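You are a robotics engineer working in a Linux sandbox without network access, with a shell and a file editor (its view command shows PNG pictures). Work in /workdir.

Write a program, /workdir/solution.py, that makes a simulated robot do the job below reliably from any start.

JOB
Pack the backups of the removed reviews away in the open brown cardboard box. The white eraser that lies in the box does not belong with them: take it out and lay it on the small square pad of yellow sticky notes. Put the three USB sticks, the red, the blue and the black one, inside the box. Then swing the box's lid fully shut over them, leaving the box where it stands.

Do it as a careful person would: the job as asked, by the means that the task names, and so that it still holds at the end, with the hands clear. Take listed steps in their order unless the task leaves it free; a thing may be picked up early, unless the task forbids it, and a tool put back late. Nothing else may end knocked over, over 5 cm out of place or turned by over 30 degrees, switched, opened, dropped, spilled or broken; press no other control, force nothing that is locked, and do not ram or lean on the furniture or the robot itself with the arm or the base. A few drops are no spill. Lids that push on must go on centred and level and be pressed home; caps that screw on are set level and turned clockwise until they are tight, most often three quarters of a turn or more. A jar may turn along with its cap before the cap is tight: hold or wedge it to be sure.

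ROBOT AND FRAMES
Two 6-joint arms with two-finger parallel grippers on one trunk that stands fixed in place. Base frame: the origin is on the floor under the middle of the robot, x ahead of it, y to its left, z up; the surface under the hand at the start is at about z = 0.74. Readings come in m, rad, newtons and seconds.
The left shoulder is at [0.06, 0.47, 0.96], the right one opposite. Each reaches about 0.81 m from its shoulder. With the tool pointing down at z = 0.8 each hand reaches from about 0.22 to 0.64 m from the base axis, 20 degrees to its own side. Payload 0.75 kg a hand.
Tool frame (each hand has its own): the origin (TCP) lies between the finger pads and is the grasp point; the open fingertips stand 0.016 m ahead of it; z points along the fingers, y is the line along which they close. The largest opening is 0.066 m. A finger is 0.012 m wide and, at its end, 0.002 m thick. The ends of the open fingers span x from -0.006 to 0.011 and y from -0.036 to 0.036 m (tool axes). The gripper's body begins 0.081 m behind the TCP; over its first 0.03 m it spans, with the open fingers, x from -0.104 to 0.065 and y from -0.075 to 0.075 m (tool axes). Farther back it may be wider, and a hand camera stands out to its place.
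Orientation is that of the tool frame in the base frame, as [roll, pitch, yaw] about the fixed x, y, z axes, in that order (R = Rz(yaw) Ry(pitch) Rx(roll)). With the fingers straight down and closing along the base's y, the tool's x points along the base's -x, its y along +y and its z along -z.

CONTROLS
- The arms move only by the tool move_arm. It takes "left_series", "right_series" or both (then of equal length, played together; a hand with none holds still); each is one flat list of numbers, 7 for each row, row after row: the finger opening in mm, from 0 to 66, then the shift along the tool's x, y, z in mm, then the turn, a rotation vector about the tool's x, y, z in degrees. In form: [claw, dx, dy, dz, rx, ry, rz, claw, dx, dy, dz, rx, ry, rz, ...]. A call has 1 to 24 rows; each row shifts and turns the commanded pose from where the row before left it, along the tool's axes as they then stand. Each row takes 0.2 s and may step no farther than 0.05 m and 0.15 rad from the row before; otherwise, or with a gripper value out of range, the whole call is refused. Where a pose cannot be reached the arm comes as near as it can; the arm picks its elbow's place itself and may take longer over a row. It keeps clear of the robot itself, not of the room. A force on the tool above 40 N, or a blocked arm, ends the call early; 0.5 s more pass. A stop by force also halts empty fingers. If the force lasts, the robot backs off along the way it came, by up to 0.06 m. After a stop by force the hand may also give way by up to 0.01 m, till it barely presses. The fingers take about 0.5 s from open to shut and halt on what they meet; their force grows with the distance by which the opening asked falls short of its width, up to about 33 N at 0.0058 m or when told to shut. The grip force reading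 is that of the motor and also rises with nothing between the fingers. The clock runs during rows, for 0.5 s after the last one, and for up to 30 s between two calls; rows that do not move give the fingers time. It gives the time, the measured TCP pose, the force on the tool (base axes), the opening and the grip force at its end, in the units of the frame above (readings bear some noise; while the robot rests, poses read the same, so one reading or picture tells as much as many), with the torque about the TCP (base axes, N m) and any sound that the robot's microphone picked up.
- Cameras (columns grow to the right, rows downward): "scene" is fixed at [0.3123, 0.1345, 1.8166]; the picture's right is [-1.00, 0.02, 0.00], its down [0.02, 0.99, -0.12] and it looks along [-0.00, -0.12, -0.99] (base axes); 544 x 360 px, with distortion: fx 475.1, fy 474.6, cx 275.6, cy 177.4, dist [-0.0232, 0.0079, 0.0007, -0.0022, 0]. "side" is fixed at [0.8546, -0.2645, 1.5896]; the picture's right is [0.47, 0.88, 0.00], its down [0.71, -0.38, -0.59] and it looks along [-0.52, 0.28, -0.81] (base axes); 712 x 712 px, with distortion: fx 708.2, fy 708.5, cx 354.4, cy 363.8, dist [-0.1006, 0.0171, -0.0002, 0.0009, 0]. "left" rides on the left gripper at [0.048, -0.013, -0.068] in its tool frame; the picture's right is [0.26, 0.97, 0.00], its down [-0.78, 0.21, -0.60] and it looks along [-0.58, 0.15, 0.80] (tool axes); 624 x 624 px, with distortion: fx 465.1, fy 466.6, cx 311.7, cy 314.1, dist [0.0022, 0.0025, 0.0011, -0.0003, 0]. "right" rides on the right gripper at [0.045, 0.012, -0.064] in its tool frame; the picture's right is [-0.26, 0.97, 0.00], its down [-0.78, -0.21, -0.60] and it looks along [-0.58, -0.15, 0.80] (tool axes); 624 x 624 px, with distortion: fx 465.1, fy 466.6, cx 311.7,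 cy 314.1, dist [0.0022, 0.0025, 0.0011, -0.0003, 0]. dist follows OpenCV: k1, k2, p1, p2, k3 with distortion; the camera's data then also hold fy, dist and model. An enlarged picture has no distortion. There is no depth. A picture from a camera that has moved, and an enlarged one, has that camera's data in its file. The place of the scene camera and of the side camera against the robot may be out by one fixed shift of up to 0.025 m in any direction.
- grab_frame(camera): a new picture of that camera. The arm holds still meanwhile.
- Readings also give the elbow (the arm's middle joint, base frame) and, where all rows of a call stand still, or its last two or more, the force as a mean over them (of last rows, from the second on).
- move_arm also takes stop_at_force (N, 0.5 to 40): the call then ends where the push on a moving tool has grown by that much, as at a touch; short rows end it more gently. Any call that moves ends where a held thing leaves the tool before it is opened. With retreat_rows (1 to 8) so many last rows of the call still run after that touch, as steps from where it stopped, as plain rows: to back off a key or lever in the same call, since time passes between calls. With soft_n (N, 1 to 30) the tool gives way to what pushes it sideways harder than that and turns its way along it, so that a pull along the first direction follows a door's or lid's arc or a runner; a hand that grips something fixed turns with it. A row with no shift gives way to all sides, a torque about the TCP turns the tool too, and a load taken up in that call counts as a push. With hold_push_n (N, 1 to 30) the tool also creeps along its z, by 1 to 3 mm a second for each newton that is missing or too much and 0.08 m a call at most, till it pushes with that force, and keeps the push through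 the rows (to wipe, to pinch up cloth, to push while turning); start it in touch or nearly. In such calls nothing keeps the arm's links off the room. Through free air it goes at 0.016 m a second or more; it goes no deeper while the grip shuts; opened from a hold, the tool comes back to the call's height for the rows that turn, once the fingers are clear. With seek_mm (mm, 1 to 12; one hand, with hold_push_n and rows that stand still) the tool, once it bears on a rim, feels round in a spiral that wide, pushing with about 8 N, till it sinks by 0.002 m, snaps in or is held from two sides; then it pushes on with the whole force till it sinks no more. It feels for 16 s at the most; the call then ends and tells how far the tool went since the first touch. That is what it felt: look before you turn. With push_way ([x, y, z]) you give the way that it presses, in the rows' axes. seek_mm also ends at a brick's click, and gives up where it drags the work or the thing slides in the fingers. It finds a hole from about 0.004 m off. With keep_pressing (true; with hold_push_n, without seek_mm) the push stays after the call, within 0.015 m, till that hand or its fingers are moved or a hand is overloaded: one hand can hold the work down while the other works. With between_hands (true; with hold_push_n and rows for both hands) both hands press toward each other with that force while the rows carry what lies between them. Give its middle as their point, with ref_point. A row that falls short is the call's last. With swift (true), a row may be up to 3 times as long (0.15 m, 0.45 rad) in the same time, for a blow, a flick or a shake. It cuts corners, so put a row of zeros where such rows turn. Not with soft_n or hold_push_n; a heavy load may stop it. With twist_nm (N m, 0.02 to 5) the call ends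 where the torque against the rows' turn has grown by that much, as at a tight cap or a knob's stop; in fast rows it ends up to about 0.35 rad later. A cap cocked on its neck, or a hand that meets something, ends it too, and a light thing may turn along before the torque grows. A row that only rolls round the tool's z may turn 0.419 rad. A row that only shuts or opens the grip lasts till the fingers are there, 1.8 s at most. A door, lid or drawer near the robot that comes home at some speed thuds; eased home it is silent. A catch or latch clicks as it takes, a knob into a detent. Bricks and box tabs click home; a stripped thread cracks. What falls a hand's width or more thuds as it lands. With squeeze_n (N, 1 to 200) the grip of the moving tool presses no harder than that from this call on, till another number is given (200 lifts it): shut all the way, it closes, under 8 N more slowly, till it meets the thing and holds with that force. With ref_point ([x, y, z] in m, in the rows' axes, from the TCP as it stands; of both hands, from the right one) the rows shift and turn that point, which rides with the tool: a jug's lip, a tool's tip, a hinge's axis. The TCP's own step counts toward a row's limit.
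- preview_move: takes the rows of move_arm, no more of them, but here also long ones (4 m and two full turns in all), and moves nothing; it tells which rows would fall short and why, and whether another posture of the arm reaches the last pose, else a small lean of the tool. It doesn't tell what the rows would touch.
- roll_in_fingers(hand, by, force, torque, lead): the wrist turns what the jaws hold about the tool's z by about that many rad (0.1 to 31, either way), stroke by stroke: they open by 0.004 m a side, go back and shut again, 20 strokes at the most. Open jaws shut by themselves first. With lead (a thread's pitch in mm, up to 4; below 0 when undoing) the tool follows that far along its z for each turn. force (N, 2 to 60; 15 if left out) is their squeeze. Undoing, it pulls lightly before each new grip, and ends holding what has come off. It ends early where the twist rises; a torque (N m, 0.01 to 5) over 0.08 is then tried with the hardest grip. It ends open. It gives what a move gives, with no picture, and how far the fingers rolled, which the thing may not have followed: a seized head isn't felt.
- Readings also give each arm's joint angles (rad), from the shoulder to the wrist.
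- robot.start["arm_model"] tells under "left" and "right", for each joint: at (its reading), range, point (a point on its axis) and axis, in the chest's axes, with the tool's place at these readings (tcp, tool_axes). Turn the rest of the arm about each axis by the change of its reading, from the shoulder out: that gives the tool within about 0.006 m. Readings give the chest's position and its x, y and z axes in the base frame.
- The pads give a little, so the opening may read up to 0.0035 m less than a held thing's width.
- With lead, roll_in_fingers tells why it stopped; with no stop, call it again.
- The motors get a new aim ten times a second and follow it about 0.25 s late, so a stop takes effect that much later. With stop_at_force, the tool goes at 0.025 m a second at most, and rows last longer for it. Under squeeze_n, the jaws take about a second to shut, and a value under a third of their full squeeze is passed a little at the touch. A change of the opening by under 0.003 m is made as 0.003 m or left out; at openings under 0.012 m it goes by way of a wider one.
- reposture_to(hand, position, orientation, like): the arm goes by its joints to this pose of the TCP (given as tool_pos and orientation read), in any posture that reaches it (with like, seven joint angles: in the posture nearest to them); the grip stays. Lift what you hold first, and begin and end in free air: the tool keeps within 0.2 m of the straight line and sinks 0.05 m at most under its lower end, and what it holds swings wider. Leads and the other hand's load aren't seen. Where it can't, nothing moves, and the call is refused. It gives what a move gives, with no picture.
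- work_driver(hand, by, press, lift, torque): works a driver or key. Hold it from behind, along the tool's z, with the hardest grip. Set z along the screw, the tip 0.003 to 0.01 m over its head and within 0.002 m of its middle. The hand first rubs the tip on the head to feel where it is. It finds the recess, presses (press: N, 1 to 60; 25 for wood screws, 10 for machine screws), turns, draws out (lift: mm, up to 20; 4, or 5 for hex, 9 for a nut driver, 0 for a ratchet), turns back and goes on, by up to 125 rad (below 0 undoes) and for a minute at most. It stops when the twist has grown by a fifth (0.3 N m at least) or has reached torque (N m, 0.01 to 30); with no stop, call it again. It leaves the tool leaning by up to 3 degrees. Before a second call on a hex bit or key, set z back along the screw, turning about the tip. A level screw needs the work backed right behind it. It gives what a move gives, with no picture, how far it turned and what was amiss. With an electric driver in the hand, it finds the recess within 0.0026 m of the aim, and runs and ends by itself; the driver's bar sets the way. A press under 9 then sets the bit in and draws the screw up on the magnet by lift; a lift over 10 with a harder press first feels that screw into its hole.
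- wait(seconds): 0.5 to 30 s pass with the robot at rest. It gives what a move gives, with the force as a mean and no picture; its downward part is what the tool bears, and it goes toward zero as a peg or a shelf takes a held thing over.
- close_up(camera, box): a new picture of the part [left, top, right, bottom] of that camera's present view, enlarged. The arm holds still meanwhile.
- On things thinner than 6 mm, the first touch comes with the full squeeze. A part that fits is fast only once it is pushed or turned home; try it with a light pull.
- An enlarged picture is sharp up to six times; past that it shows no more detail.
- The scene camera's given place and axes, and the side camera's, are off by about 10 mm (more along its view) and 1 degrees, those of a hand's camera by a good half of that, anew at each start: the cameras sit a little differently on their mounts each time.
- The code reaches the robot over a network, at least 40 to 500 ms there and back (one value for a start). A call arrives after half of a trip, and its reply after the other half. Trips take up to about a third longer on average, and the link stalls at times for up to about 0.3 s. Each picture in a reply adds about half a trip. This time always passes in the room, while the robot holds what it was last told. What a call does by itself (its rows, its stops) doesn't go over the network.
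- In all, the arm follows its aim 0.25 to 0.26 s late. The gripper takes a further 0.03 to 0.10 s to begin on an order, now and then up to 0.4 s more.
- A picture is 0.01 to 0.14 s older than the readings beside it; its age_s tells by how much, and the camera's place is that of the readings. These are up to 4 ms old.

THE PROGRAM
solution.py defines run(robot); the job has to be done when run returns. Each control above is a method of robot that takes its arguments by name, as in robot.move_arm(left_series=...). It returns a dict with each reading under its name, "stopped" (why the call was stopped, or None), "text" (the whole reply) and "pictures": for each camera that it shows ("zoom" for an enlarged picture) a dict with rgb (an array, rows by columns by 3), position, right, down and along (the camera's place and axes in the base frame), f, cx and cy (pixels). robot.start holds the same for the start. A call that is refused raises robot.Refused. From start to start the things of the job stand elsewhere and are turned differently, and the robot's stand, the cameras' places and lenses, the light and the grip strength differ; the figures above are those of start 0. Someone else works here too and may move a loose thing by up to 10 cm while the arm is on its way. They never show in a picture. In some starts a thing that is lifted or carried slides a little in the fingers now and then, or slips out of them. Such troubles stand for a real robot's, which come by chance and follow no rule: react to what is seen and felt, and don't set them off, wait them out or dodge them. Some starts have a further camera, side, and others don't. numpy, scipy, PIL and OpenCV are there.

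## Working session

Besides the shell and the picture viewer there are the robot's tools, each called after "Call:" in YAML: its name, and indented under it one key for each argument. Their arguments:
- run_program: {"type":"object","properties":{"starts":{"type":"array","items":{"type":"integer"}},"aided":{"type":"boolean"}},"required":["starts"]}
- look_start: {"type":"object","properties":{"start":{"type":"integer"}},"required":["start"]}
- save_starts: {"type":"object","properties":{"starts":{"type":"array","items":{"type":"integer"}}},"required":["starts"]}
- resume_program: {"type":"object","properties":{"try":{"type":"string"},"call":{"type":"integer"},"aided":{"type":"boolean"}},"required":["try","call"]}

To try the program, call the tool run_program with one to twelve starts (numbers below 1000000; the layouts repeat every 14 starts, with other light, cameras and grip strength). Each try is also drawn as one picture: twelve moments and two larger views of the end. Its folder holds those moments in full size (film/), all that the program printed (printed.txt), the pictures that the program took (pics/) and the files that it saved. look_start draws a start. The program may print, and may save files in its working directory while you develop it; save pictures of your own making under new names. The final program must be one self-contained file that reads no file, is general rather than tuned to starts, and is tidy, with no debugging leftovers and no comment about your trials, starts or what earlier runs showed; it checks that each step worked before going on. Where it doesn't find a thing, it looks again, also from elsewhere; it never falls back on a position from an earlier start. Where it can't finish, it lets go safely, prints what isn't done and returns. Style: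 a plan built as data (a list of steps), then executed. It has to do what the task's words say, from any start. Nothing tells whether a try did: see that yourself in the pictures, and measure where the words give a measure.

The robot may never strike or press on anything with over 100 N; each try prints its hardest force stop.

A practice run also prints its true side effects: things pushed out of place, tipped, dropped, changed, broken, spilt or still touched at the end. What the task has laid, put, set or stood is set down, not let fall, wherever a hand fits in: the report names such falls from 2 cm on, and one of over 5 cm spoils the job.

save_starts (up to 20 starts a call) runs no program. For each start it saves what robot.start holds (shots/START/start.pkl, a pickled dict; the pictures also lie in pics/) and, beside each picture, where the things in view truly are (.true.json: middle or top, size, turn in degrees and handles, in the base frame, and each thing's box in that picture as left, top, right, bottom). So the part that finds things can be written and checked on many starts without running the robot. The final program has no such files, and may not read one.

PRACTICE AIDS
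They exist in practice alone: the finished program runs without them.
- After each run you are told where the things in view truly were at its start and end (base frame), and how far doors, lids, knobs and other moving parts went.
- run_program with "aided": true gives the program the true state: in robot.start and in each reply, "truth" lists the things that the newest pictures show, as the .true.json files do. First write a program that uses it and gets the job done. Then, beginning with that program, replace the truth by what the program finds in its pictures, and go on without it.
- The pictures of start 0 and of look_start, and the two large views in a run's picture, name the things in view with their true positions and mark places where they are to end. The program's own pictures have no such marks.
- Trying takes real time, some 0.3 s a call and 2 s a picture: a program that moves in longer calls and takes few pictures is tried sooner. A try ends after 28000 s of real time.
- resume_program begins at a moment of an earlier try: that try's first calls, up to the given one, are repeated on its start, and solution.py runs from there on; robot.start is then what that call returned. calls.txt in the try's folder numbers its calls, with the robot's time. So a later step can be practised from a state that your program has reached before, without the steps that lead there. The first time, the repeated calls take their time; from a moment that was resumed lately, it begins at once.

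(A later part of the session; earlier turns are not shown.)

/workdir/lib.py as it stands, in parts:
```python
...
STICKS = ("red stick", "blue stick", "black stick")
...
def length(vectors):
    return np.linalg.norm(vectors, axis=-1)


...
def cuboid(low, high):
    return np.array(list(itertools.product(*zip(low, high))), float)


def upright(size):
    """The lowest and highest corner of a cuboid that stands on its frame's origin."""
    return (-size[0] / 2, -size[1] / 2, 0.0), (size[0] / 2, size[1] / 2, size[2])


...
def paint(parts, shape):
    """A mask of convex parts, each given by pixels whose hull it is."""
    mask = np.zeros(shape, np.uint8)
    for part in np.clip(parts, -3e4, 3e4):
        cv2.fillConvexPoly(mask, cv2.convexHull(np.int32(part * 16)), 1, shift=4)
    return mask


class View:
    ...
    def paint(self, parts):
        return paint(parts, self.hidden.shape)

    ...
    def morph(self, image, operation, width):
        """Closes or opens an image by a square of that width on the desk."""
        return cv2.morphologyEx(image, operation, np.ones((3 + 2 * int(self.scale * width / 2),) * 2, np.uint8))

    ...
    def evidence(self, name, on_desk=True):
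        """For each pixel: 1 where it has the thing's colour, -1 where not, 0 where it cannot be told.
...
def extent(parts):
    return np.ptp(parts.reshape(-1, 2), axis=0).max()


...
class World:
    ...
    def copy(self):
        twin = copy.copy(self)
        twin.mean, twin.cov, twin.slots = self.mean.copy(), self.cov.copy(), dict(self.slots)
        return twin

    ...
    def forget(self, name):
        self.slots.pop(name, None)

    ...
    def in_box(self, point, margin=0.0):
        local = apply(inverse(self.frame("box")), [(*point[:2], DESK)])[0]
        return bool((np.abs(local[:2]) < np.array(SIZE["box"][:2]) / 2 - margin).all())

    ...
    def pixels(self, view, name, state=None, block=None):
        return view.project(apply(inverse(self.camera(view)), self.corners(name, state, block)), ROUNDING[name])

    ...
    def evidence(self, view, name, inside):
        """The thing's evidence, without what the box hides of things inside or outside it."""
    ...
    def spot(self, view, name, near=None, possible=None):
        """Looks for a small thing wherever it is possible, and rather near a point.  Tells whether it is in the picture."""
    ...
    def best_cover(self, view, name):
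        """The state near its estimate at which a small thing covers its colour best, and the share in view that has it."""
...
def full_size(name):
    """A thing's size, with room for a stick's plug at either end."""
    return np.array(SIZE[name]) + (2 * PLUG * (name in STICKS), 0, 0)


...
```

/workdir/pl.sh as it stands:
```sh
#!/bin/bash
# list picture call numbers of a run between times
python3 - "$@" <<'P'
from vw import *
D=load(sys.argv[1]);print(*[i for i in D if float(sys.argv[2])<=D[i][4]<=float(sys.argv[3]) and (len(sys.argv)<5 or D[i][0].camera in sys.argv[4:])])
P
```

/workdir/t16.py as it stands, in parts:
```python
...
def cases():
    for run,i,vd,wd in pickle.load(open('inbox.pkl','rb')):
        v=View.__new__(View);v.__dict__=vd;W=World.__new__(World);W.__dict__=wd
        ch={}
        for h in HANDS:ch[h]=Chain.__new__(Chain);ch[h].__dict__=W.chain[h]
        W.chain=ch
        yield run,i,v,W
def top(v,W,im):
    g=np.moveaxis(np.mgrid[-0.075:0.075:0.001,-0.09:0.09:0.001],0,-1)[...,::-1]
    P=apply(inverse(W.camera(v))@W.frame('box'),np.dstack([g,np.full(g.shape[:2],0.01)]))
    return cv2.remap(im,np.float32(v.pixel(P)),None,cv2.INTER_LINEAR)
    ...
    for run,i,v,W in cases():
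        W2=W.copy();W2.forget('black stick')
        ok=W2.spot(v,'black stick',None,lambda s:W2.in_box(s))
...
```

View /workdir/v/a.png

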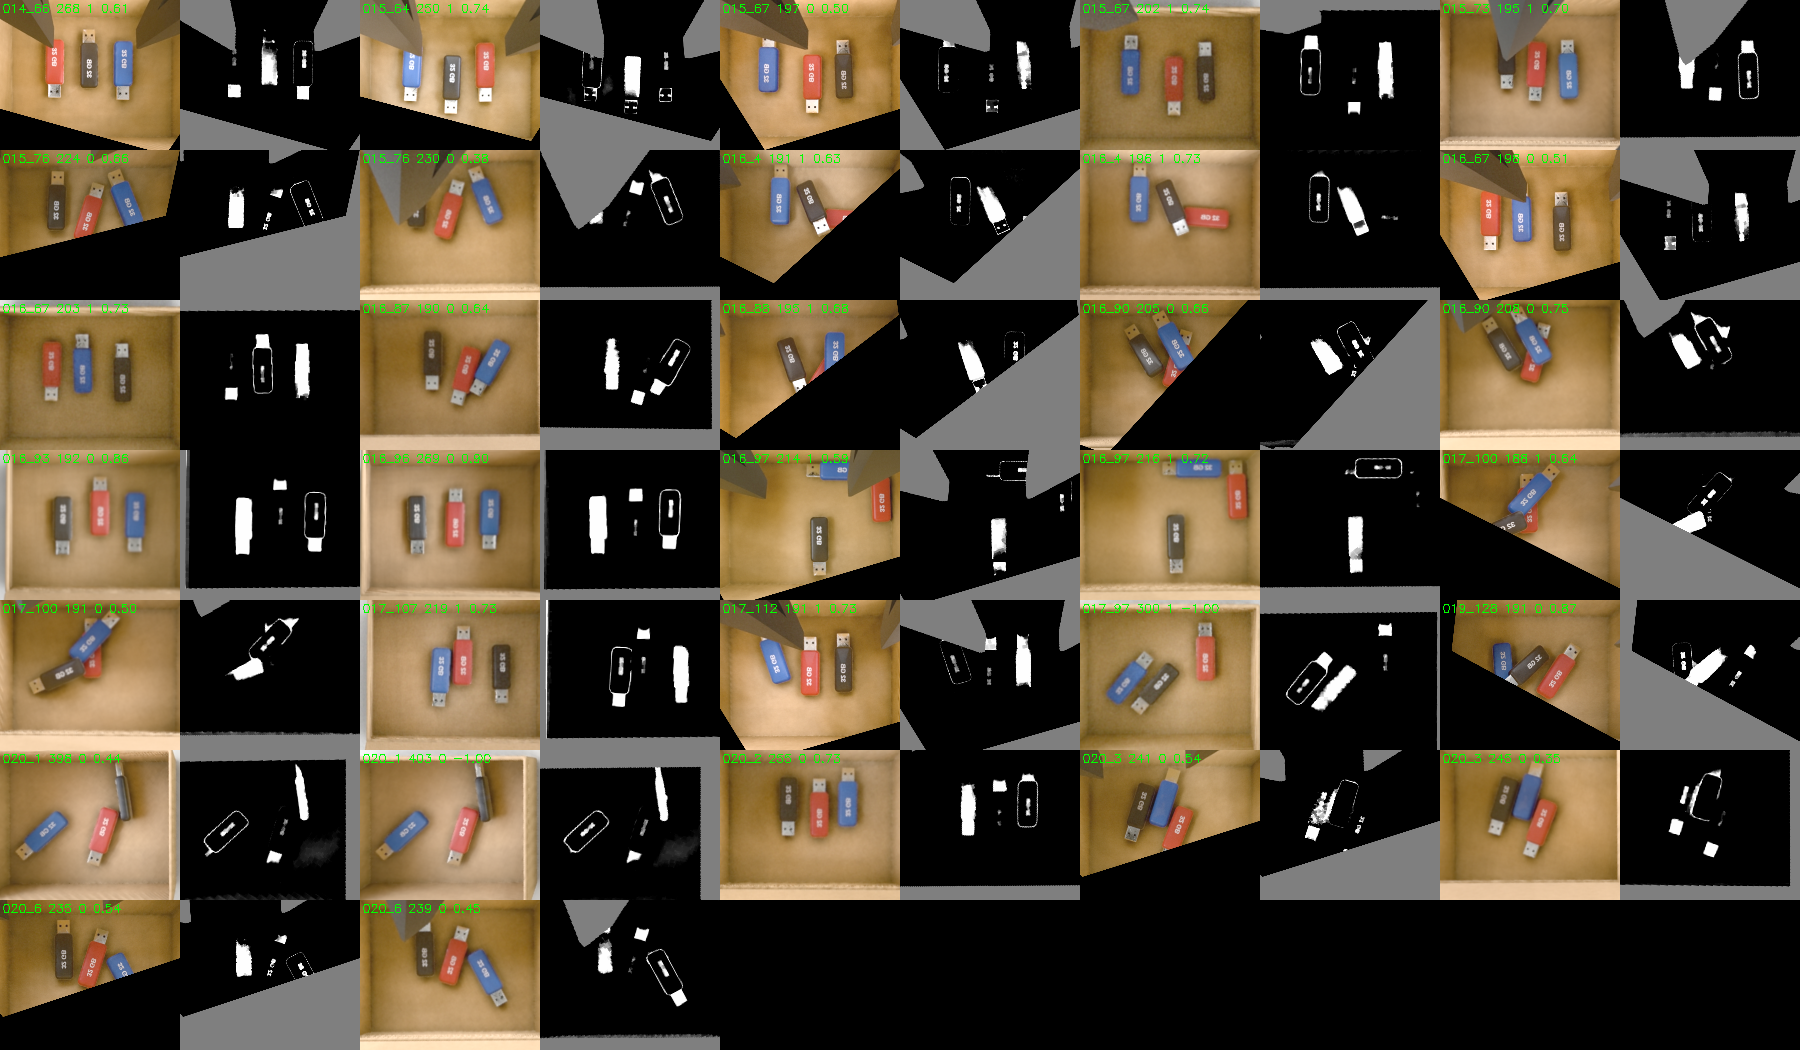

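```bash
cd /workdir && cat > t17.py <<'E'
from t16 import *
import matplotlib
E
python3 -c "import matplotlib" 2>&1; cat > t17.py <<'E'
from t16 import *
S=[];B=[];O=[]
for run,i,v,W in cases():
    if not all(n in W for n in STICKS):continue
    r,g,b=np.moveaxis(v.image,2,0);warm,gold,level=np.log(r/g),np.log(g/b),(r+g+b)/3
    lr=np.log(r)
    dip=v.morph(lr,cv2.MORPH_CLOSE,0.035)-lr
    pale=v.morph(gold,cv2.MORPH_CLOSE,0.035)-gold
    F=np.dstack([dip,pale,warm,gold,level])
    used=0
    for n in STICKS:
        st,_=W.best_cover(v,n);W.mean[W.slots[n]]=st
        m=v.paint(W.pixels(v,n));k=3+2*int(extent(W.pixels(v,n))/14)
        used=used|cv2.dilate(v.paint(W.pixels(v,n,block=cuboid(*upright(full_size(n))))),np.ones((k,k),np.uint8))
        m=(cv2.erode(m,np.ones((k,k),np.uint8))>0)&(W.evidence(v,n,True)!=0)
        if m.sum()>100:(S if n=='black stick' else O).append(np.r_[np.median(F[m],axis=0),STICKS.index(n)])
    m=(W.evidence(v,'black stick',True)!=0)&(used==0)
    B.append(F[m][::50])
S=np.array(S);O=np.array(O);B=np.vstack(B)
print('dip pale warm gold level')
print('black');print(np.percentile(S[:,:5],[0,2,10,50,90,98,100],axis=0).T)
for k in (0,1):print(STICKS[k]);print(np.percentile(O[O[:,5]==k,:5],[0,2,10,50,90,98,100],axis=0).T)
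print('box');print(np.percentile(B,[.1,1,10,50,90,99,99.9],axis=0).T)
E
time python3 t17.py
```

```text
Traceback (most recent call last):
  File "<string>", line 1, in <module>
    import matplotlib
ModuleNotFoundError: No module named 'matplotlib'
dip pale warm gold level
black
[[ 0.4379  0.7773  0.9335  1.1671  1.4041  1.534   1.7415]
 [ 0.4666  0.4989  0.6173  1.009   1.5486  1.7415  1.8756]
 [-0.0148  0.0218  0.0604  0.1753  0.322   0.3669  0.4185]
 [-0.0722 -0.0575  0.0137  0.181   0.4898  0.6156  0.9004]
 [ 0.0754  0.0777  0.0896  0.1593  0.2128  0.3045  0.3623]]
red stick
[[ 0.0063  0.0124  0.0185  0.0499  0.1287  0.3281  0.7235]
 [ 0.3083  0.3537  0.4905  1.0036  1.4492  1.5727  1.9676]
 [-0.2507  0.0283  1.0396  1.2323  1.3677  1.5127  1.6016]
 [-0.467  -0.1457  0.0972  0.2612  0.474   0.5901  0.7041]
 [ 0.2229  0.2317  0.2565  0.3291  0.4248  0.4461  0.6968]]
blue stick
[[ 0.5455  0.6435  0.8039  1.0865  1.3208  1.4544  1.6032]
 [ 1.0091  1.0382  1.2378  1.5979  2.0495  2.2776  2.4735]
 [-0.7126 -0.6608 -0.5634 -0.417  -0.292  -0.2368 -0.1802]
 [-0.6787 -0.6761 -0.6163 -0.558  -0.484  -0.4465 -0.3962]
 [ 0.2202  0.228   0.2519  0.3224  0.4462  0.5274  0.5695]]
box
[[0.     0.     0.     0.0496 0.2666 0.5722 0.9647]
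 [0.     0.     0.0095 0.0895 0.3957 0.7594 1.3253]
 [0.2094 0.2439 0.2908 0.3876 0.4939 0.5745 0.7286]
 [0.2632 0.3275 0.4208 0.7705 1.4863 1.896  2.1043]
 [0.0913 0.1302 0.1974 0.3418 0.5593 0.7828 0.9171]]
real	0m13.526s
user	0m12.842s
sys	0m0.772s
```

```bash
cd /workdir && python3 - <<'E'
s=open('t17.py').read()
s=s.replace("""    dip=v.morph(lr,cv2.MORPH_CLOSE,0.035)-lr
    pale=v.morph(gold,cv2.MORPH_CLOSE,0.035)-gold
""","""    w=np.float32(v.evidence('box')>0.5);k=(3+2*int(v.scale*0.02),)*2
    around=lambda x:cv2.blur(x*w,k)/(cv2.blur(w,k)+1e-6)
    dip=around(lr)-lr;pale=around(gold)-gold
""")
open('t17.py','w').write(s)
E
time python3 t17.py
```

```text
dip pale warm gold level
black
[[ 0.0988  0.2169  0.4817  0.7628  1.0028  1.1522  1.4514]
 [ 0.2817  0.3334  0.4569  0.6712  0.9239  1.0537  1.098 ]
 [-0.0148  0.0218  0.0604  0.1753  0.322   0.3669  0.4185]
 [-0.0722 -0.0575  0.0137  0.181   0.4898  0.6156  0.9004]
 [ 0.0754  0.0777  0.0896  0.1593  0.2128  0.3045  0.3623]]
red stick
[[-0.6236 -0.513  -0.476  -0.3779 -0.2835 -0.0527  0.3618]
 [ 0.1465  0.3292  0.391   0.6366  0.8586  1.2466  1.2965]
 [-0.2507  0.0283  1.0396  1.2323  1.3677  1.5127  1.6016]
 [-0.467  -0.1457  0.0972  0.2612  0.474   0.5901  0.7041]
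 [ 0.2229  0.2317  0.2565  0.3291  0.4248  0.4461  0.6968]]
blue stick
[[ 0.1975  0.2288  0.4128  0.7291  0.9801  1.0927  1.3055]
 [ 0.9424  0.9895  1.0878  1.3846  1.6476  1.7271  1.8145]
 [-0.7126 -0.6608 -0.5634 -0.417  -0.292  -0.2368 -0.1802]
 [-0.6787 -0.6761 -0.6163 -0.558  -0.484  -0.4465 -0.3962]
 [ 0.2202  0.228   0.2519  0.3224  0.4462  0.5274  0.5695]]
box
[[-0.4631 -0.2267 -0.0905 -0.012   0.1727  0.4838  0.9707]
 [-0.8738 -0.5736 -0.1947  0.0145  0.1215  0.2888  0.6174]
 [ 0.2094  0.2439  0.2908  0.3876  0.4939  0.5745  0.7286]
 [ 0.2632  0.3275  0.4208  0.7705  1.4863  1.896   2.1043]
 [ 0.0913  0.1302  0.1974  0.3418  0.5593  0.7828  0.9171]]
real	0m14.256s
user	0m13.449s
sys	0m0.837s
```

```bash
cd /workdir && cat > t18.py <<'E'
from t16 import *
C=list(cases())
def variant(v,kind):
    r,g,b=np.moveaxis(v.image,2,0);warm,gold,level=np.log(r/g),np.log(g/b),(r+g+b)/3;lr=np.log(r)
    murk = 5 * np.maximum(0.2 - level, 0)
    old=np.min([(0.85 - level) / 0.12, (0.26 + murk - gold) / 0.08,(gold + 0.2 + murk / 3) / 0.08, (0.3 + murk / 2 - warm) / 0.1],0)
    hue=np.minimum((gold+0.25)/0.08,(0.65-warm)/0.1)
    if kind==0:e=old
    elif kind in(1,2,5):
        dip=v.morph(lr,cv2.MORPH_CLOSE,0.035)-lr;pale=v.morph(gold,cv2.MORPH_CLOSE,0.035)-gold
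        e=np.min([(dip-0.55)/0.15,(pale-0.3)/0.15,hue],0)
        if kind==2:e=np.maximum(e,old)
        if kind==5:e=np.maximum(np.minimum((dip-0.65)/0.15,hue),old)
    else:
        w=np.float32(v.evidence('box')>0.5);k=(3+2*int(v.scale*0.02),)*2
        around=lambda x:cv2.blur(x*w,k)/(cv2.blur(w,k)+1e-6)
        dip=around(lr)-lr;pale=around(gold)-gold
        e=np.min([(dip-0.1)/0.1,(dip+pale-0.6)/0.2,hue],0)
        if kind==4:e=np.maximum(e,old)
    return v.morph(np.clip(e,-1,1),cv2.MORPH_CLOSE,0.002)
for kind in map(int,sys.argv[1:]):
    rows=[];ims=[]
    for run,i,v,W in C:
        v.evidence_cache['black stick',False]=variant(v,kind)
        W2=W.copy();W2.forget('black stick')
        ok=W2.spot(v,'black stick',None,lambda s:W2.in_box(s))
        sh=W.best_cover(v,'black stick')[1] if 'black stick' in W else np.nan
        d=length(W2['black stick'][:2]-W['black stick'][:2]) if ok and 'black stick' in W else np.nan
        rows.append((ok,sh,d))
        if ok and sh>0.75 and d<0.012:continue
        a=np.uint8(np.clip(top(v,W,v.image)[:,:,::-1],0,1)**0.6*255).copy();e=np.uint8(127+127*top(v,W,W.evidence(v,'black stick',True)))
        cv2.putText(a,'%s %d %d %.2f %.0f'%(run.replace('start',''),i,ok,sh,d*1000),(2,12),0,.4,(0,255,0),1)
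        ims.append(np.hstack([a,np.dstack([e]*3)]))
    rows=np.array(rows);print(kind,'spot',rows[:,0].mean(),'share',np.nanpercentile(rows[:,1],[2,5,10,25,50]),'far',(rows[:,2]>0.012).sum(),flush=True)
    while len(ims)%5:ims.append(ims[0]*0)
    cv2.imwrite('v/k%d.png'%kind,np.vstack([np.hstack(ims[k:k+5]) for k in range(0,min(len(ims),50),5)]))
E
(python3 t18.py 1 2 5 &  python3 t18.py 3 4 0; wait)
```

```text
3 spot 0.9528301886792453 share [0.5693 0.6696 0.7128 0.7931 0.8679] far 3
1 spot 0.8490566037735849 share [0.6665 0.7118 0.7529 0.8511 0.8976] far 3
4 spot 0.9528301886792453 share [0.7026 0.814  0.8376 0.8812 0.9246] far 4
2 spot 0.8490566037735849 share [0.7981 0.8235 0.8819 0.9227 0.9708] far 4
0 spot 0.8301886792452831 share [0.4411 0.505  0.6141 0.7493 0.8235] far 3
5 spot 0.7547169811320755 share [0.8146 0.899  0.9468 0.9682 0.9869] far 4
```

View /workdir/v/k4.png

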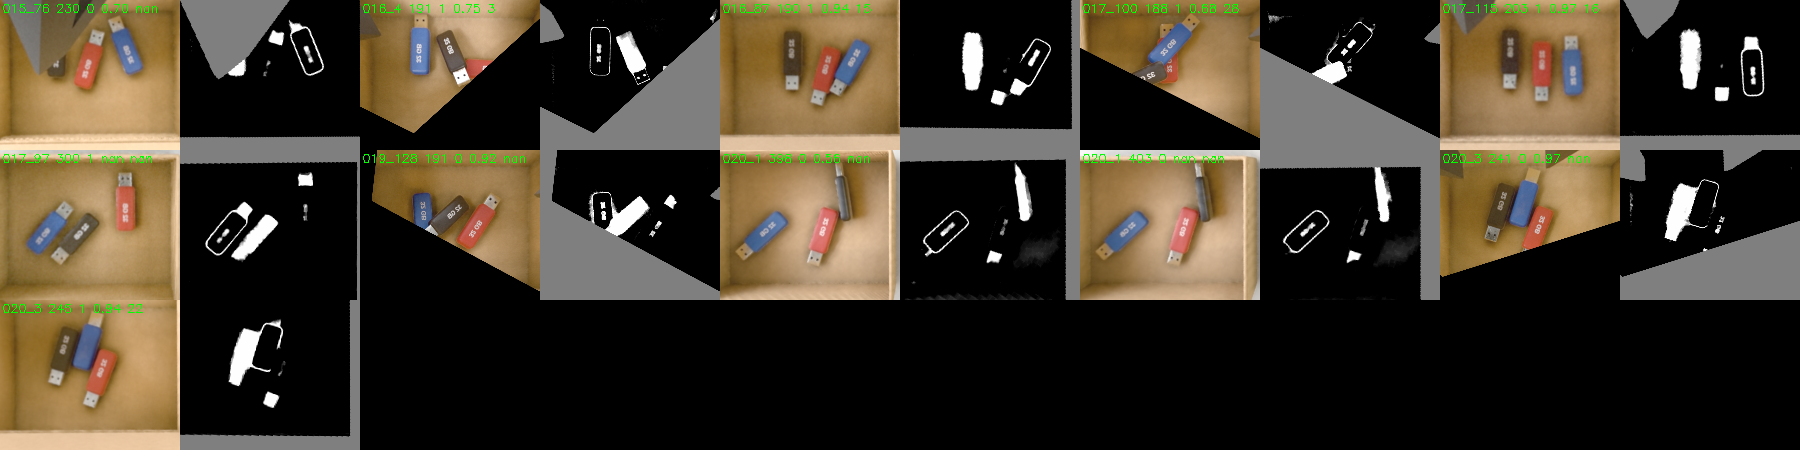

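```bash
cd /workdir && grep -l "left the tool\|slipped" runs/01*/printed.txt runs/00*/printed.txt; grep -c . /dev/null; grep -h "left the tool\|slipped" runs/01*/printed.txt | sort | uniq -c; for s in 4 5; do echo == $s; awk '/INJECTED drop of eraser/,/===== choose/' runs/020_start$s/log.txt | grep -v "path\|settle" | cut -c1-170 | head -60; done
```

```text
runs/012_start2/printed.txt
runs/013_start4/printed.txt
runs/014_start64/printed.txt
0
      1 experiment: stopped in row 8 (left hand): the held thing left the tool; the commanded pose is now the measured one
      1 lay the eraser on the pad: stopped in row 10 (left hand): the held thing left the tool; the commanded pose is now the measured one
      1 lay the eraser on the pad: stopped in row 11 (left hand): the held thing left the tool; the commanded pose is now the measured one
== 4
[60] INJECTED drop of eraser 0.75 [0.4652 0.1902 0.8494]
[62] PROBLEM the held thing left the tool
[68] fuse scene box 83 74 0.7
[68] check box scene True misfit 0.000
[68] cover eraser 0.91
[68] fuse scene eraser 42 42 0.0
[68] route left 19.1 0.0 [ 0.0162  0.0422  0.0602 -0.0018] [0.0964 0.1092 0.0831 1.    ]
[68] put eraser left pad 19.112432197436377 [-0.3854  0.0027 -0.     -0.1065  0.0982 -0.1565  0.03   -0.0029 -0.0106] [ 0.0162  0.0422  0.0602 -0.0018]
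[68] drag left 1.882229599160954 2.864896362901444 [0.032 0.    0.   ] [ 0.0403 -0.0053  0.0606 -0.0388  0.076   0.      0.    ] [0.0317 0.0483 0.0665 0.006 ]
[98] fuse left box 35 36 1.4
[98] check box left True misfit 0.000
[98] cover eraser 0.84
[98] fuse left eraser 27 32 2.4
[98] strayed 0.006789715469017819
[105] cover eraser 0.34
[105] cover eraser 0.99
[105] fuse left eraser 23 30 0.2
[105] strayed 0.10940906716467946
[105] PROBLEM the eraser lies 0.11 m from where it was
[110] route left 8.9 0.0 [0.1251 0.1666 0.0638 0.0016] [0.0882 0.1035 0.0751 1.    ]
[110] put eraser left pad 8.904196157929924 [-0.8282 -0.0001  0.0017 -0.0015  0.0025 -0.1161  0.0129  0.0003  0.0082] [0.1251 0.1666 0.0638 0.0016]
[114] fuse left box 0 0 0.0
[114] check box left False misfit 0.000
[114] cover eraser 0.00
[114] rough eraser 0.00
[114] strayed None
[114] PROBLEM the eraser is not under the hand
[120] fuse scene box 83 73 0.2
[120] check box scene True misfit 0.000
[120] cover eraser 0.89
[120] fuse scene eraser 42 42 0.0
[120] route left 18.9 0.0 [ 0.0168  0.043   0.0603 -0.0018] [0.0982 0.1111 0.0829 1.    ]
[120] put eraser left pad 18.87640657776063 [-0.3289  0.0026 -0.0001 -0.1014  0.0951 -0.156   0.03   -0.0026 -0.0106] [ 0.0168  0.043   0.0603 -0.0018]
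[120] drag left 1.6308929035397313 2.76321502174494 [0.032 0.    0.   ] [ 0.0402 -0.0046  0.0569 -0.038   0.0829  0.     -0.    ] [0.0331 0.0505 0.0666 0.0067]
[150] fuse left box 39 39 0.2
[150] check box left True misfit 0.000
[150] cover eraser 0.92
[150] fuse left eraser 27 33 2.1
[150] strayed 0.005736834661658187
[155] cover eraser 0.33
[155] cover eraser 0.99
[155] fuse left eraser 22 29 0.2
[155] strayed 0.1089597736992344
[155] PROBLEM the eraser lies 0.11 m from where it was
[159] route left 9.0 0.0 [0.125  0.1665 0.0637 0.0016] [0.088  0.1034 0.075  1.    ]
[159] put eraser left pad 9.001411973272301 [-0.1675 -0.0002  0.0016 -0.0014  0.0013 -0.1169  0.0122 -0.0012  0.0082] [0.125  0.1665 0.0637 0.0016]
[165] fuse left box 0 0 0.0
[165] check box left False misfit 0.000
[165] cover eraser 0.00
[165] rough eraser 0.00
[165] strayed 0.0
[173] cover eraser 0.21
[173] rough eraser 0.21
[173] strayed 0.0
[179] touch [ 0.7 -0.7  0.7] [-13.    5.3   6.7]
[179] down [ 0.7 -0.7  0.7] [-13.    5.3   6.7]
[181] gripped 0.0
[182] PROBLEM the fingers closed to 0 mm on the eraser
[190] fuse scene box 83 73 0.2
[190] check box scene True misfit 0.000
== 5
[98] INJECTED drop of eraser 0.75 [0.4552 0.3517 0.9309]
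[99] TEXT ['heard: thud']
[100] PROBLEM the held thing left the tool
[107] fuse scene box 100 101 0.4
[107] check box scene True misfit 0.000
[107] cover eraser 0.86
[107] fuse scene eraser 30 30 0.0
[107] route left 4.6 0.0 [0.1613 0.1239 0.07   0.0082] [0.1959 0.1597 0.0805 1.    ]
[107] put eraser left pad 4.616310062002379 [ 0.9083  0.0165 -0.     -0.1832  0.0382 -0.0046  0.03    0.0001 -0.0003] [0.1613 0.1239 0.07   0.0082]
[116] fuse left box 0 0 0.0
[116] check box left False misfit 0.000
[116] cover eraser 0.67
[116] fuse left eraser 34 57 7.1
[116] strayed 0.008435782858753543
[122] cover eraser 0.55
[122] fuse left eraser 25 72 28.4
[122] cover eraser 0.60
[122] fuse left eraser 26 65 3.5
[122] rough eraser 0.55
[122] strayed 0.023468590768310663
[122] PROBLEM the eraser lies 0.02 m from where it was
[126] route left 1.1 0.0 [0.1547 0.1166 0.0697 0.0176] [0.1834 0.1475 0.0794 1.    ]
[126] put eraser left pad 1.127312750942283 [ 0.3008  0.0028  0.     -0.0249  0.0219  0.0035  0.03    0.0002  0.0004] [0.1547 0.1166 0.0697 0.0176]
[131] fuse left box 0 0 0.0
[131] check box left False misfit 0.000
[131] cover eraser 0.99
[131] fuse left eraser 37 50 21.6
[131] strayed 0.016278741478984324
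[131] PROBLEM the eraser lies 0.02 m from where it was
[133] route left 3.7 0.0 [0.1586 0.1198 0.075  0.0088] [0.1923 0.1556 0.0794 1.    ]
[133] put eraser left pad 3.6868545765227916 [ 0.7458  0.0138 -0.     -0.1507  0.0222  0.0101  0.03   -0.0006  0.0006] [0.1586 0.1198 0.075  0.0088]
[137] fuse left box 0 0 0.0
[137] check box left False misfit 0.000
[137] cover eraser 0.59
[137] fuse left eraser 28 60 20.4
[137] cover eraser 0.70
[137] fuse left eraser 25 60 2.7
[137] rough eraser 0.59
[137] strayed 0.020138536957201823
[137] PROBLEM the eraser lies 0.02 m from where it was
[140] route left 1.4 0.0 [0.1561 0.1165 0.0747 0.015 ] [0.1839 0.1479 0.0791 1.    ]
[140] put eraser left pad 1.3607038894577572 [ 0.429   0.0043 -0.     -0.0429  0.0186  0.0049  0.03   -0.0002  0.0003] [0.1561 0.1165 0.0747 0.015 ]
[143] fuse left box 0 0 0.0
[143] check box left False misfit 0.000
[143] cover eraser 0.99
[143] fuse left eraser 39 50 13.6
[143] strayed 0.015670501770458062
[143] PROBLEM the eraser lies 0.02 m from where it was
[146] route left 4.0 0.0 [0.1588 0.1187 0.0769 0.0086] [0.191  0.1549 0.078  1.    ]
[146] put eraser left pad 4.0367306482928225 [ 0.9256  0.0151 -0.     -0.1607  0.0042  0.0017  0.03   -0.0004  0.    ] [0.1588 0.1187 0.0769 0.0086]
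[150] fuse left box 0 0 0.0
[150] check box left False misfit 0.000
[150] cover eraser 0.64
[150] fuse left eraser 52 56 4.9
[150] strayed 0.0009227590304260021
[154] cover eraser 0.90
[154] fuse left eraser 53 72 2.7
[154] strayed 0.0013072777584481373
[157] touch [0.3 0.4 0. ] [ 5.1 -1.6  5.6]
[157] down [0.3 0.4 0. ] [ 5.1 -1.6  5.6]
```

```bash
cd /workdir && for r in 012_start2 013_start4 014_start64; do echo == $r; cat runs/$r/printed.txt | cut -c1-200 | head -12; grep -B14 -A8 "STOPPED.*left the tool" runs/$r/log.txt | grep -v settle | cut -c1-180; done; python3 vw.py runs/020_start4 v/a.png 4 440 $(./pl.sh runs/020_start4 60 116) $(./pl.sh runs/020_start4 185 260) 
```

```text
== 012_start2
lay the eraser on the pad: stopped in row 10 (left hand): the held thing left the tool; the commanded pose is now the measured one
put the blue stick in the box: the blue stick lies 0.02 m from where it was
see that the three sticks are in the box: the blue stick was not found
see that the three sticks are in the box: the blue stick was not found
see that the three sticks are in the box: the blue stick was not found
Done: the eraser is on the pad, the sticks are in the box and the lid is shut.
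[30] put eraser left pad [ 0.6489 -0.0025  0.     -0.2686  0.0204 -0.1413  0.0149  0.016   0.0251] [0.0077 0.0076 0.0659 0.0678]
[30] path 2 short 0.0000 trials 0
[36] fuse left box 151 175 1.3
[36] check box left True misfit 0.052
[36] fuse left eraser 50 56 0.6
[36] strayed 0.0011795632374314272
[48] fuse left eraser 46 69 0.2
[48] strayed 0.0013670923806504954
[54] touch [2.4 0.9 1.6] [-14.7  17.    7.6]
[54] down [2.4 0.9 1.6] [-14.7  17.    7.6]
[55] gripped 0.0211
[58] STOPPED stopped in row 10 (left hand): the held thing left the tool; the commanded pose is now the measured one
[58] PROBLEM stopped in row 10 (left hand): the held thing left the tool; the commanded pose is now the measured one
[62] path 2 short 0.0000 trials 0
[66] fuse scene box 73 57 4.3
[66] check box scene True misfit 0.036
[66] fuse scene eraser 37 36 0.0
[66] route left 12.9 0.3 [0.0036 0.0063 0.0652 0.056 ] [0.0465 0.0459 0.0711 0.0685]
[66] put eraser left pad [-0.8668 -0.0053  0.      0.0145 -0.0148 -0.0628  0.008  -0.0059  0.0008] [0.0036 0.0063 0.0652 0.056 ]
[66] path 2 short 0.0003 trials 251
== 013_start4
before [39.  0.] 15 [0.4755 0.0099 1.9859 1.8353]
press 0.001 left -0.0002 went [-17.8   1.8  -3.4] [-25.5  25.1   2.9]
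after [-25. -17.] 18 [0.4751 0.0104 1.9852 1.8092]
before [-25. -17.] 18 [0.4745 0.0109 1.9856 1.8069]
press 0.004 left 0.0009 went [-0.9  0.1 -0. ] [-21.6  24.1   5.7]
after [-20. -16.] 18 [0.4743 0.0108 1.9852 1.8069]
before [-20. -15.] 18 [0.4745 0.0109 1.985  1.7977]
press 0.002 left 0.0010 went [-1.4 16.7  0. ] [ 26.4 -26.6  -6.4]
after [-21. -14.] 18 [0.4737 0.0108 1.9827 1.759 ]
before [-22. -14.] 18 [0.4736 0.0105 1.9858 1.7478]
press 0.007 left 0.0006 went [  0.4 -11.8   0.4] [-23.5  19.3   6.6]
after [-24. -24.] 17 [0.4726 0.0112 1.9883 1.7469]
[114] fuse left eraser 46 58 0.2
[114] strayed 0.0014830591672535484
[122] fuse left eraser 51 58 0.6
[122] strayed 0.0006214811302739427
[131] touch [ 2.5 -0.6  2.8] [-10.9  10.7   5.5]
[132] touch [-0.1 -1.6  1. ] [ 7.1 -7.1  0.8]
[132] down [-0.1 -1.6  1. ] [ 7.1 -7.1  0.8]
[134] gripped 0.0212
[136] grip eraser 23 18 3.1 [-0.0038  0.0009  0.0013  0.0105 -0.0317 -0.0089]
[136] down [-0.085   0.1341 -2.1729  0.0129  0.0444 -0.0036  0.0029  0.    ] [0.0362 0.0348 0.0473 0.0545]
[136] path 4 short 0.0000 trials 91
[144] STOPPED stopped in row 8 (left hand): the held thing left the tool; the commanded pose is now the measured one
[144] PROBLEM stopped in row 8 (left hand): the held thing left the tool; the commanded pose is now the measured one
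[148] path 2 short 0.0000 trials 0
== 014_start64
lay the eraser on the pad: the pad is not where it was
lay the eraser on the pad: the pad is not where it was
lay the eraser on the pad: the pad is not where it was
lay the eraser on the pad: the pad is not where it was
lay the eraser on the pad: the pad is not where it was
lay the eraser on the pad: the pad is not where it was
lay the eraser on the pad: the pad is not where it was
lay the eraser on the pad: the pad is not where it was
lay the eraser on the pad: the pad is not where it was
lay the eraser on the pad: stopped in row 11 (left hand): the held thing left the tool; the commanded pose is now the measured one
Not done: lay the eraser on the pad; choose the sticks' places in the box; put the red stick in the box; put the blue stick in the box; put the black stick in the box; see that the three sticks are in
[254] grip eraser 21 75 4.2 [-0.0008 -0.0007  0.0017 -0.0003 -0.1393 -0.0156]
[254] path 2 short 0.0000 trials 0
[257] grip eraser 25 88 30.6 [ 0.0008 -0.0034 -0.0042 -0.0209 -0.0012 -0.0227]
[257] cover pad 1.01
[257] fuse left pad 54 74 0.2
[257] down [0.     0.     1.3767 0.0077 0.006  0.0031 0.0035 0.    ] [0.0531 0.0517 0.0728 1.    ]
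[257] path 2 short 0.0000 trials 0
[263] grip eraser 21 59 10.2 [-0.0118 -0.0006  0.004  -0.0103 -0.0746  0.0176]
[263] fuse left box 10 11 0.1
[263] check box left False misfit 0.001
[263] cover pad 0.23
[263] rough pad 0.23
[263] PROBLEM the pad is not where it was
[265] path 2 short 0.0000 trials 0
[268] STOPPED stopped in row 11 (left hand): the held thing left the tool; the commanded pose is now the measured one
[268] TEXT ['heard: thud']
[268] PROBLEM stopped in row 11 (left hand): the held thing left the tool; the commanded pose is now the measured one
[272] path 2 short 0.0000 trials 0
```

View /workdir/v/a.png

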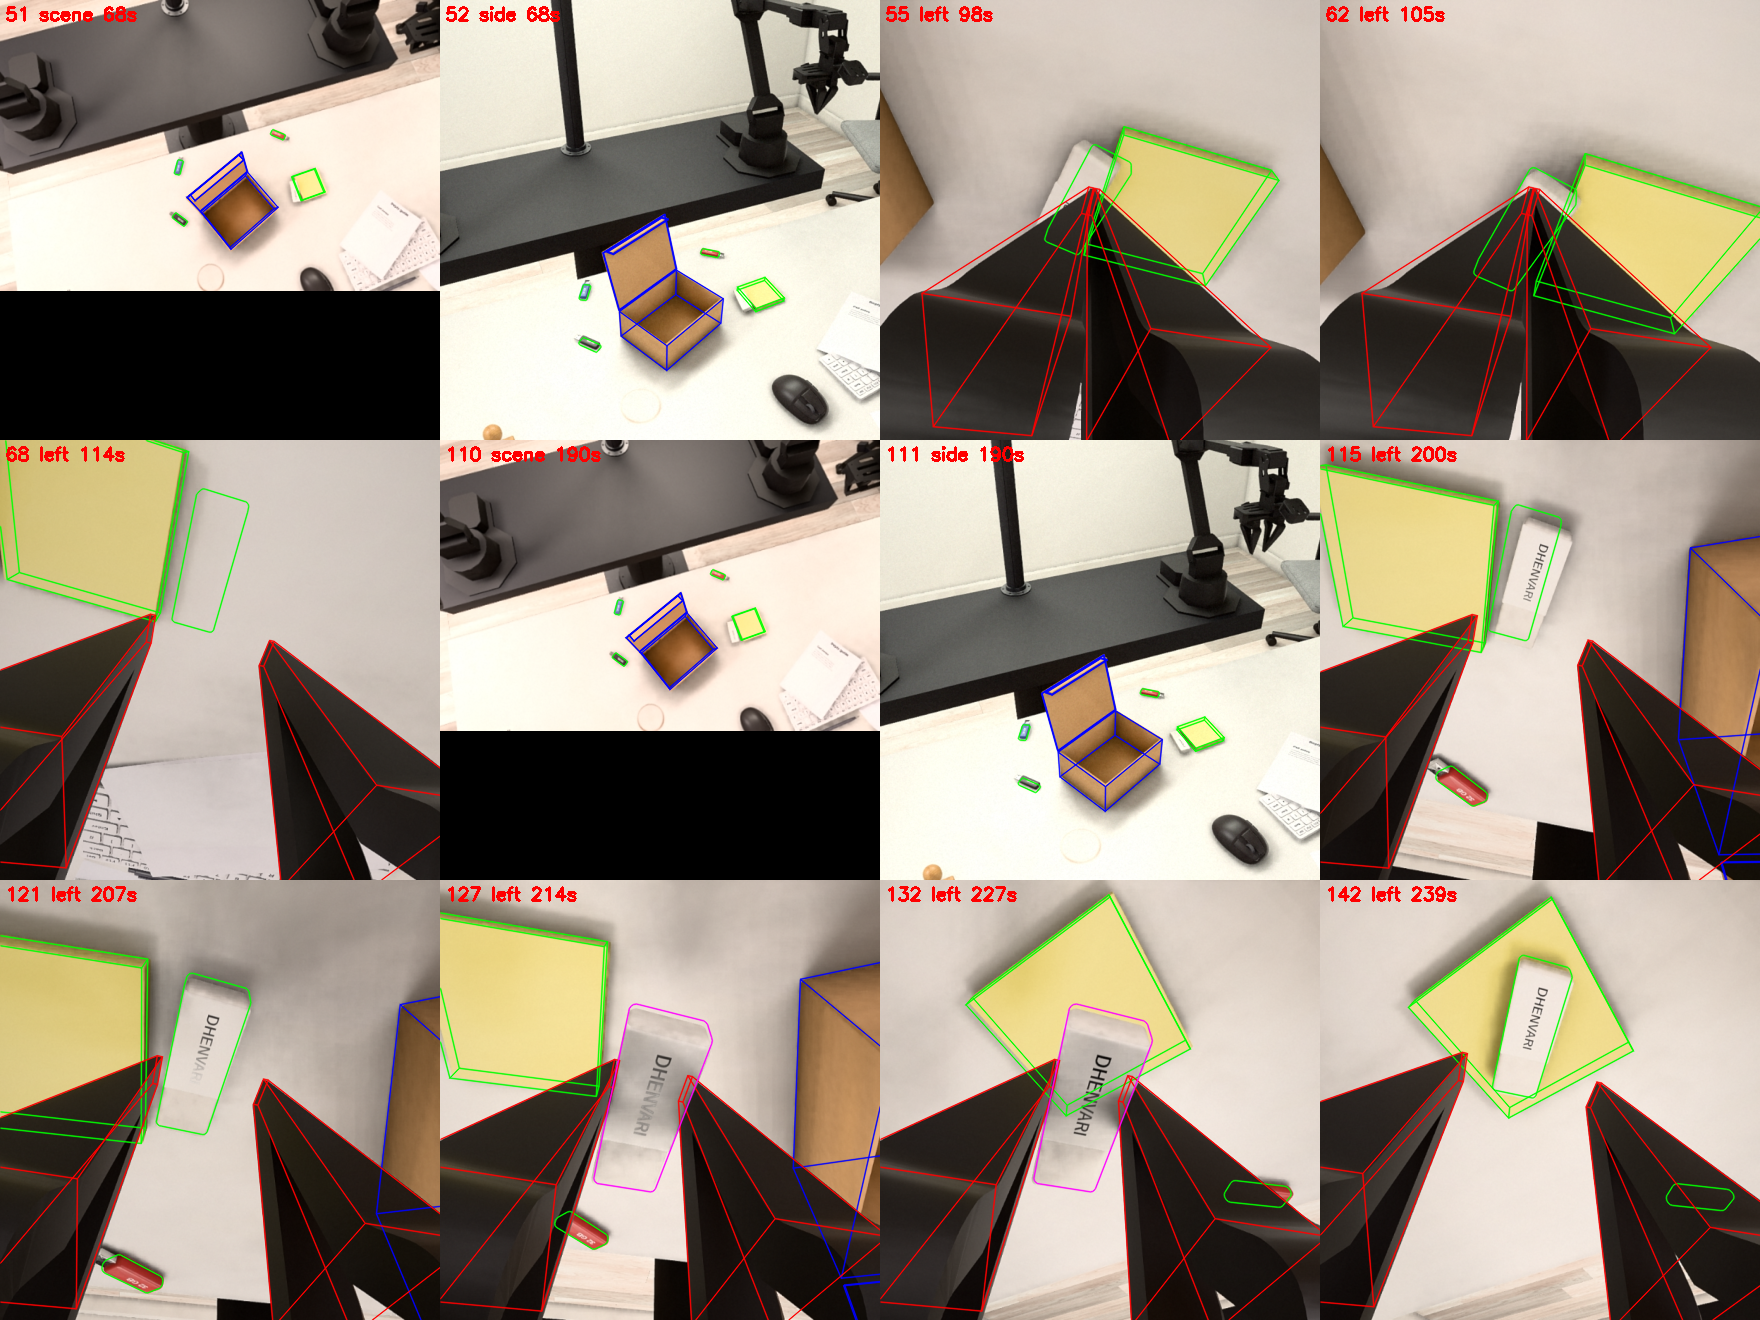

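```bash
cd /workdir && python3 vw.py runs/020_start5 v/a.png 4 440 $(./pl.sh runs/020_start5 100 156)
```

```text
(no output)
```

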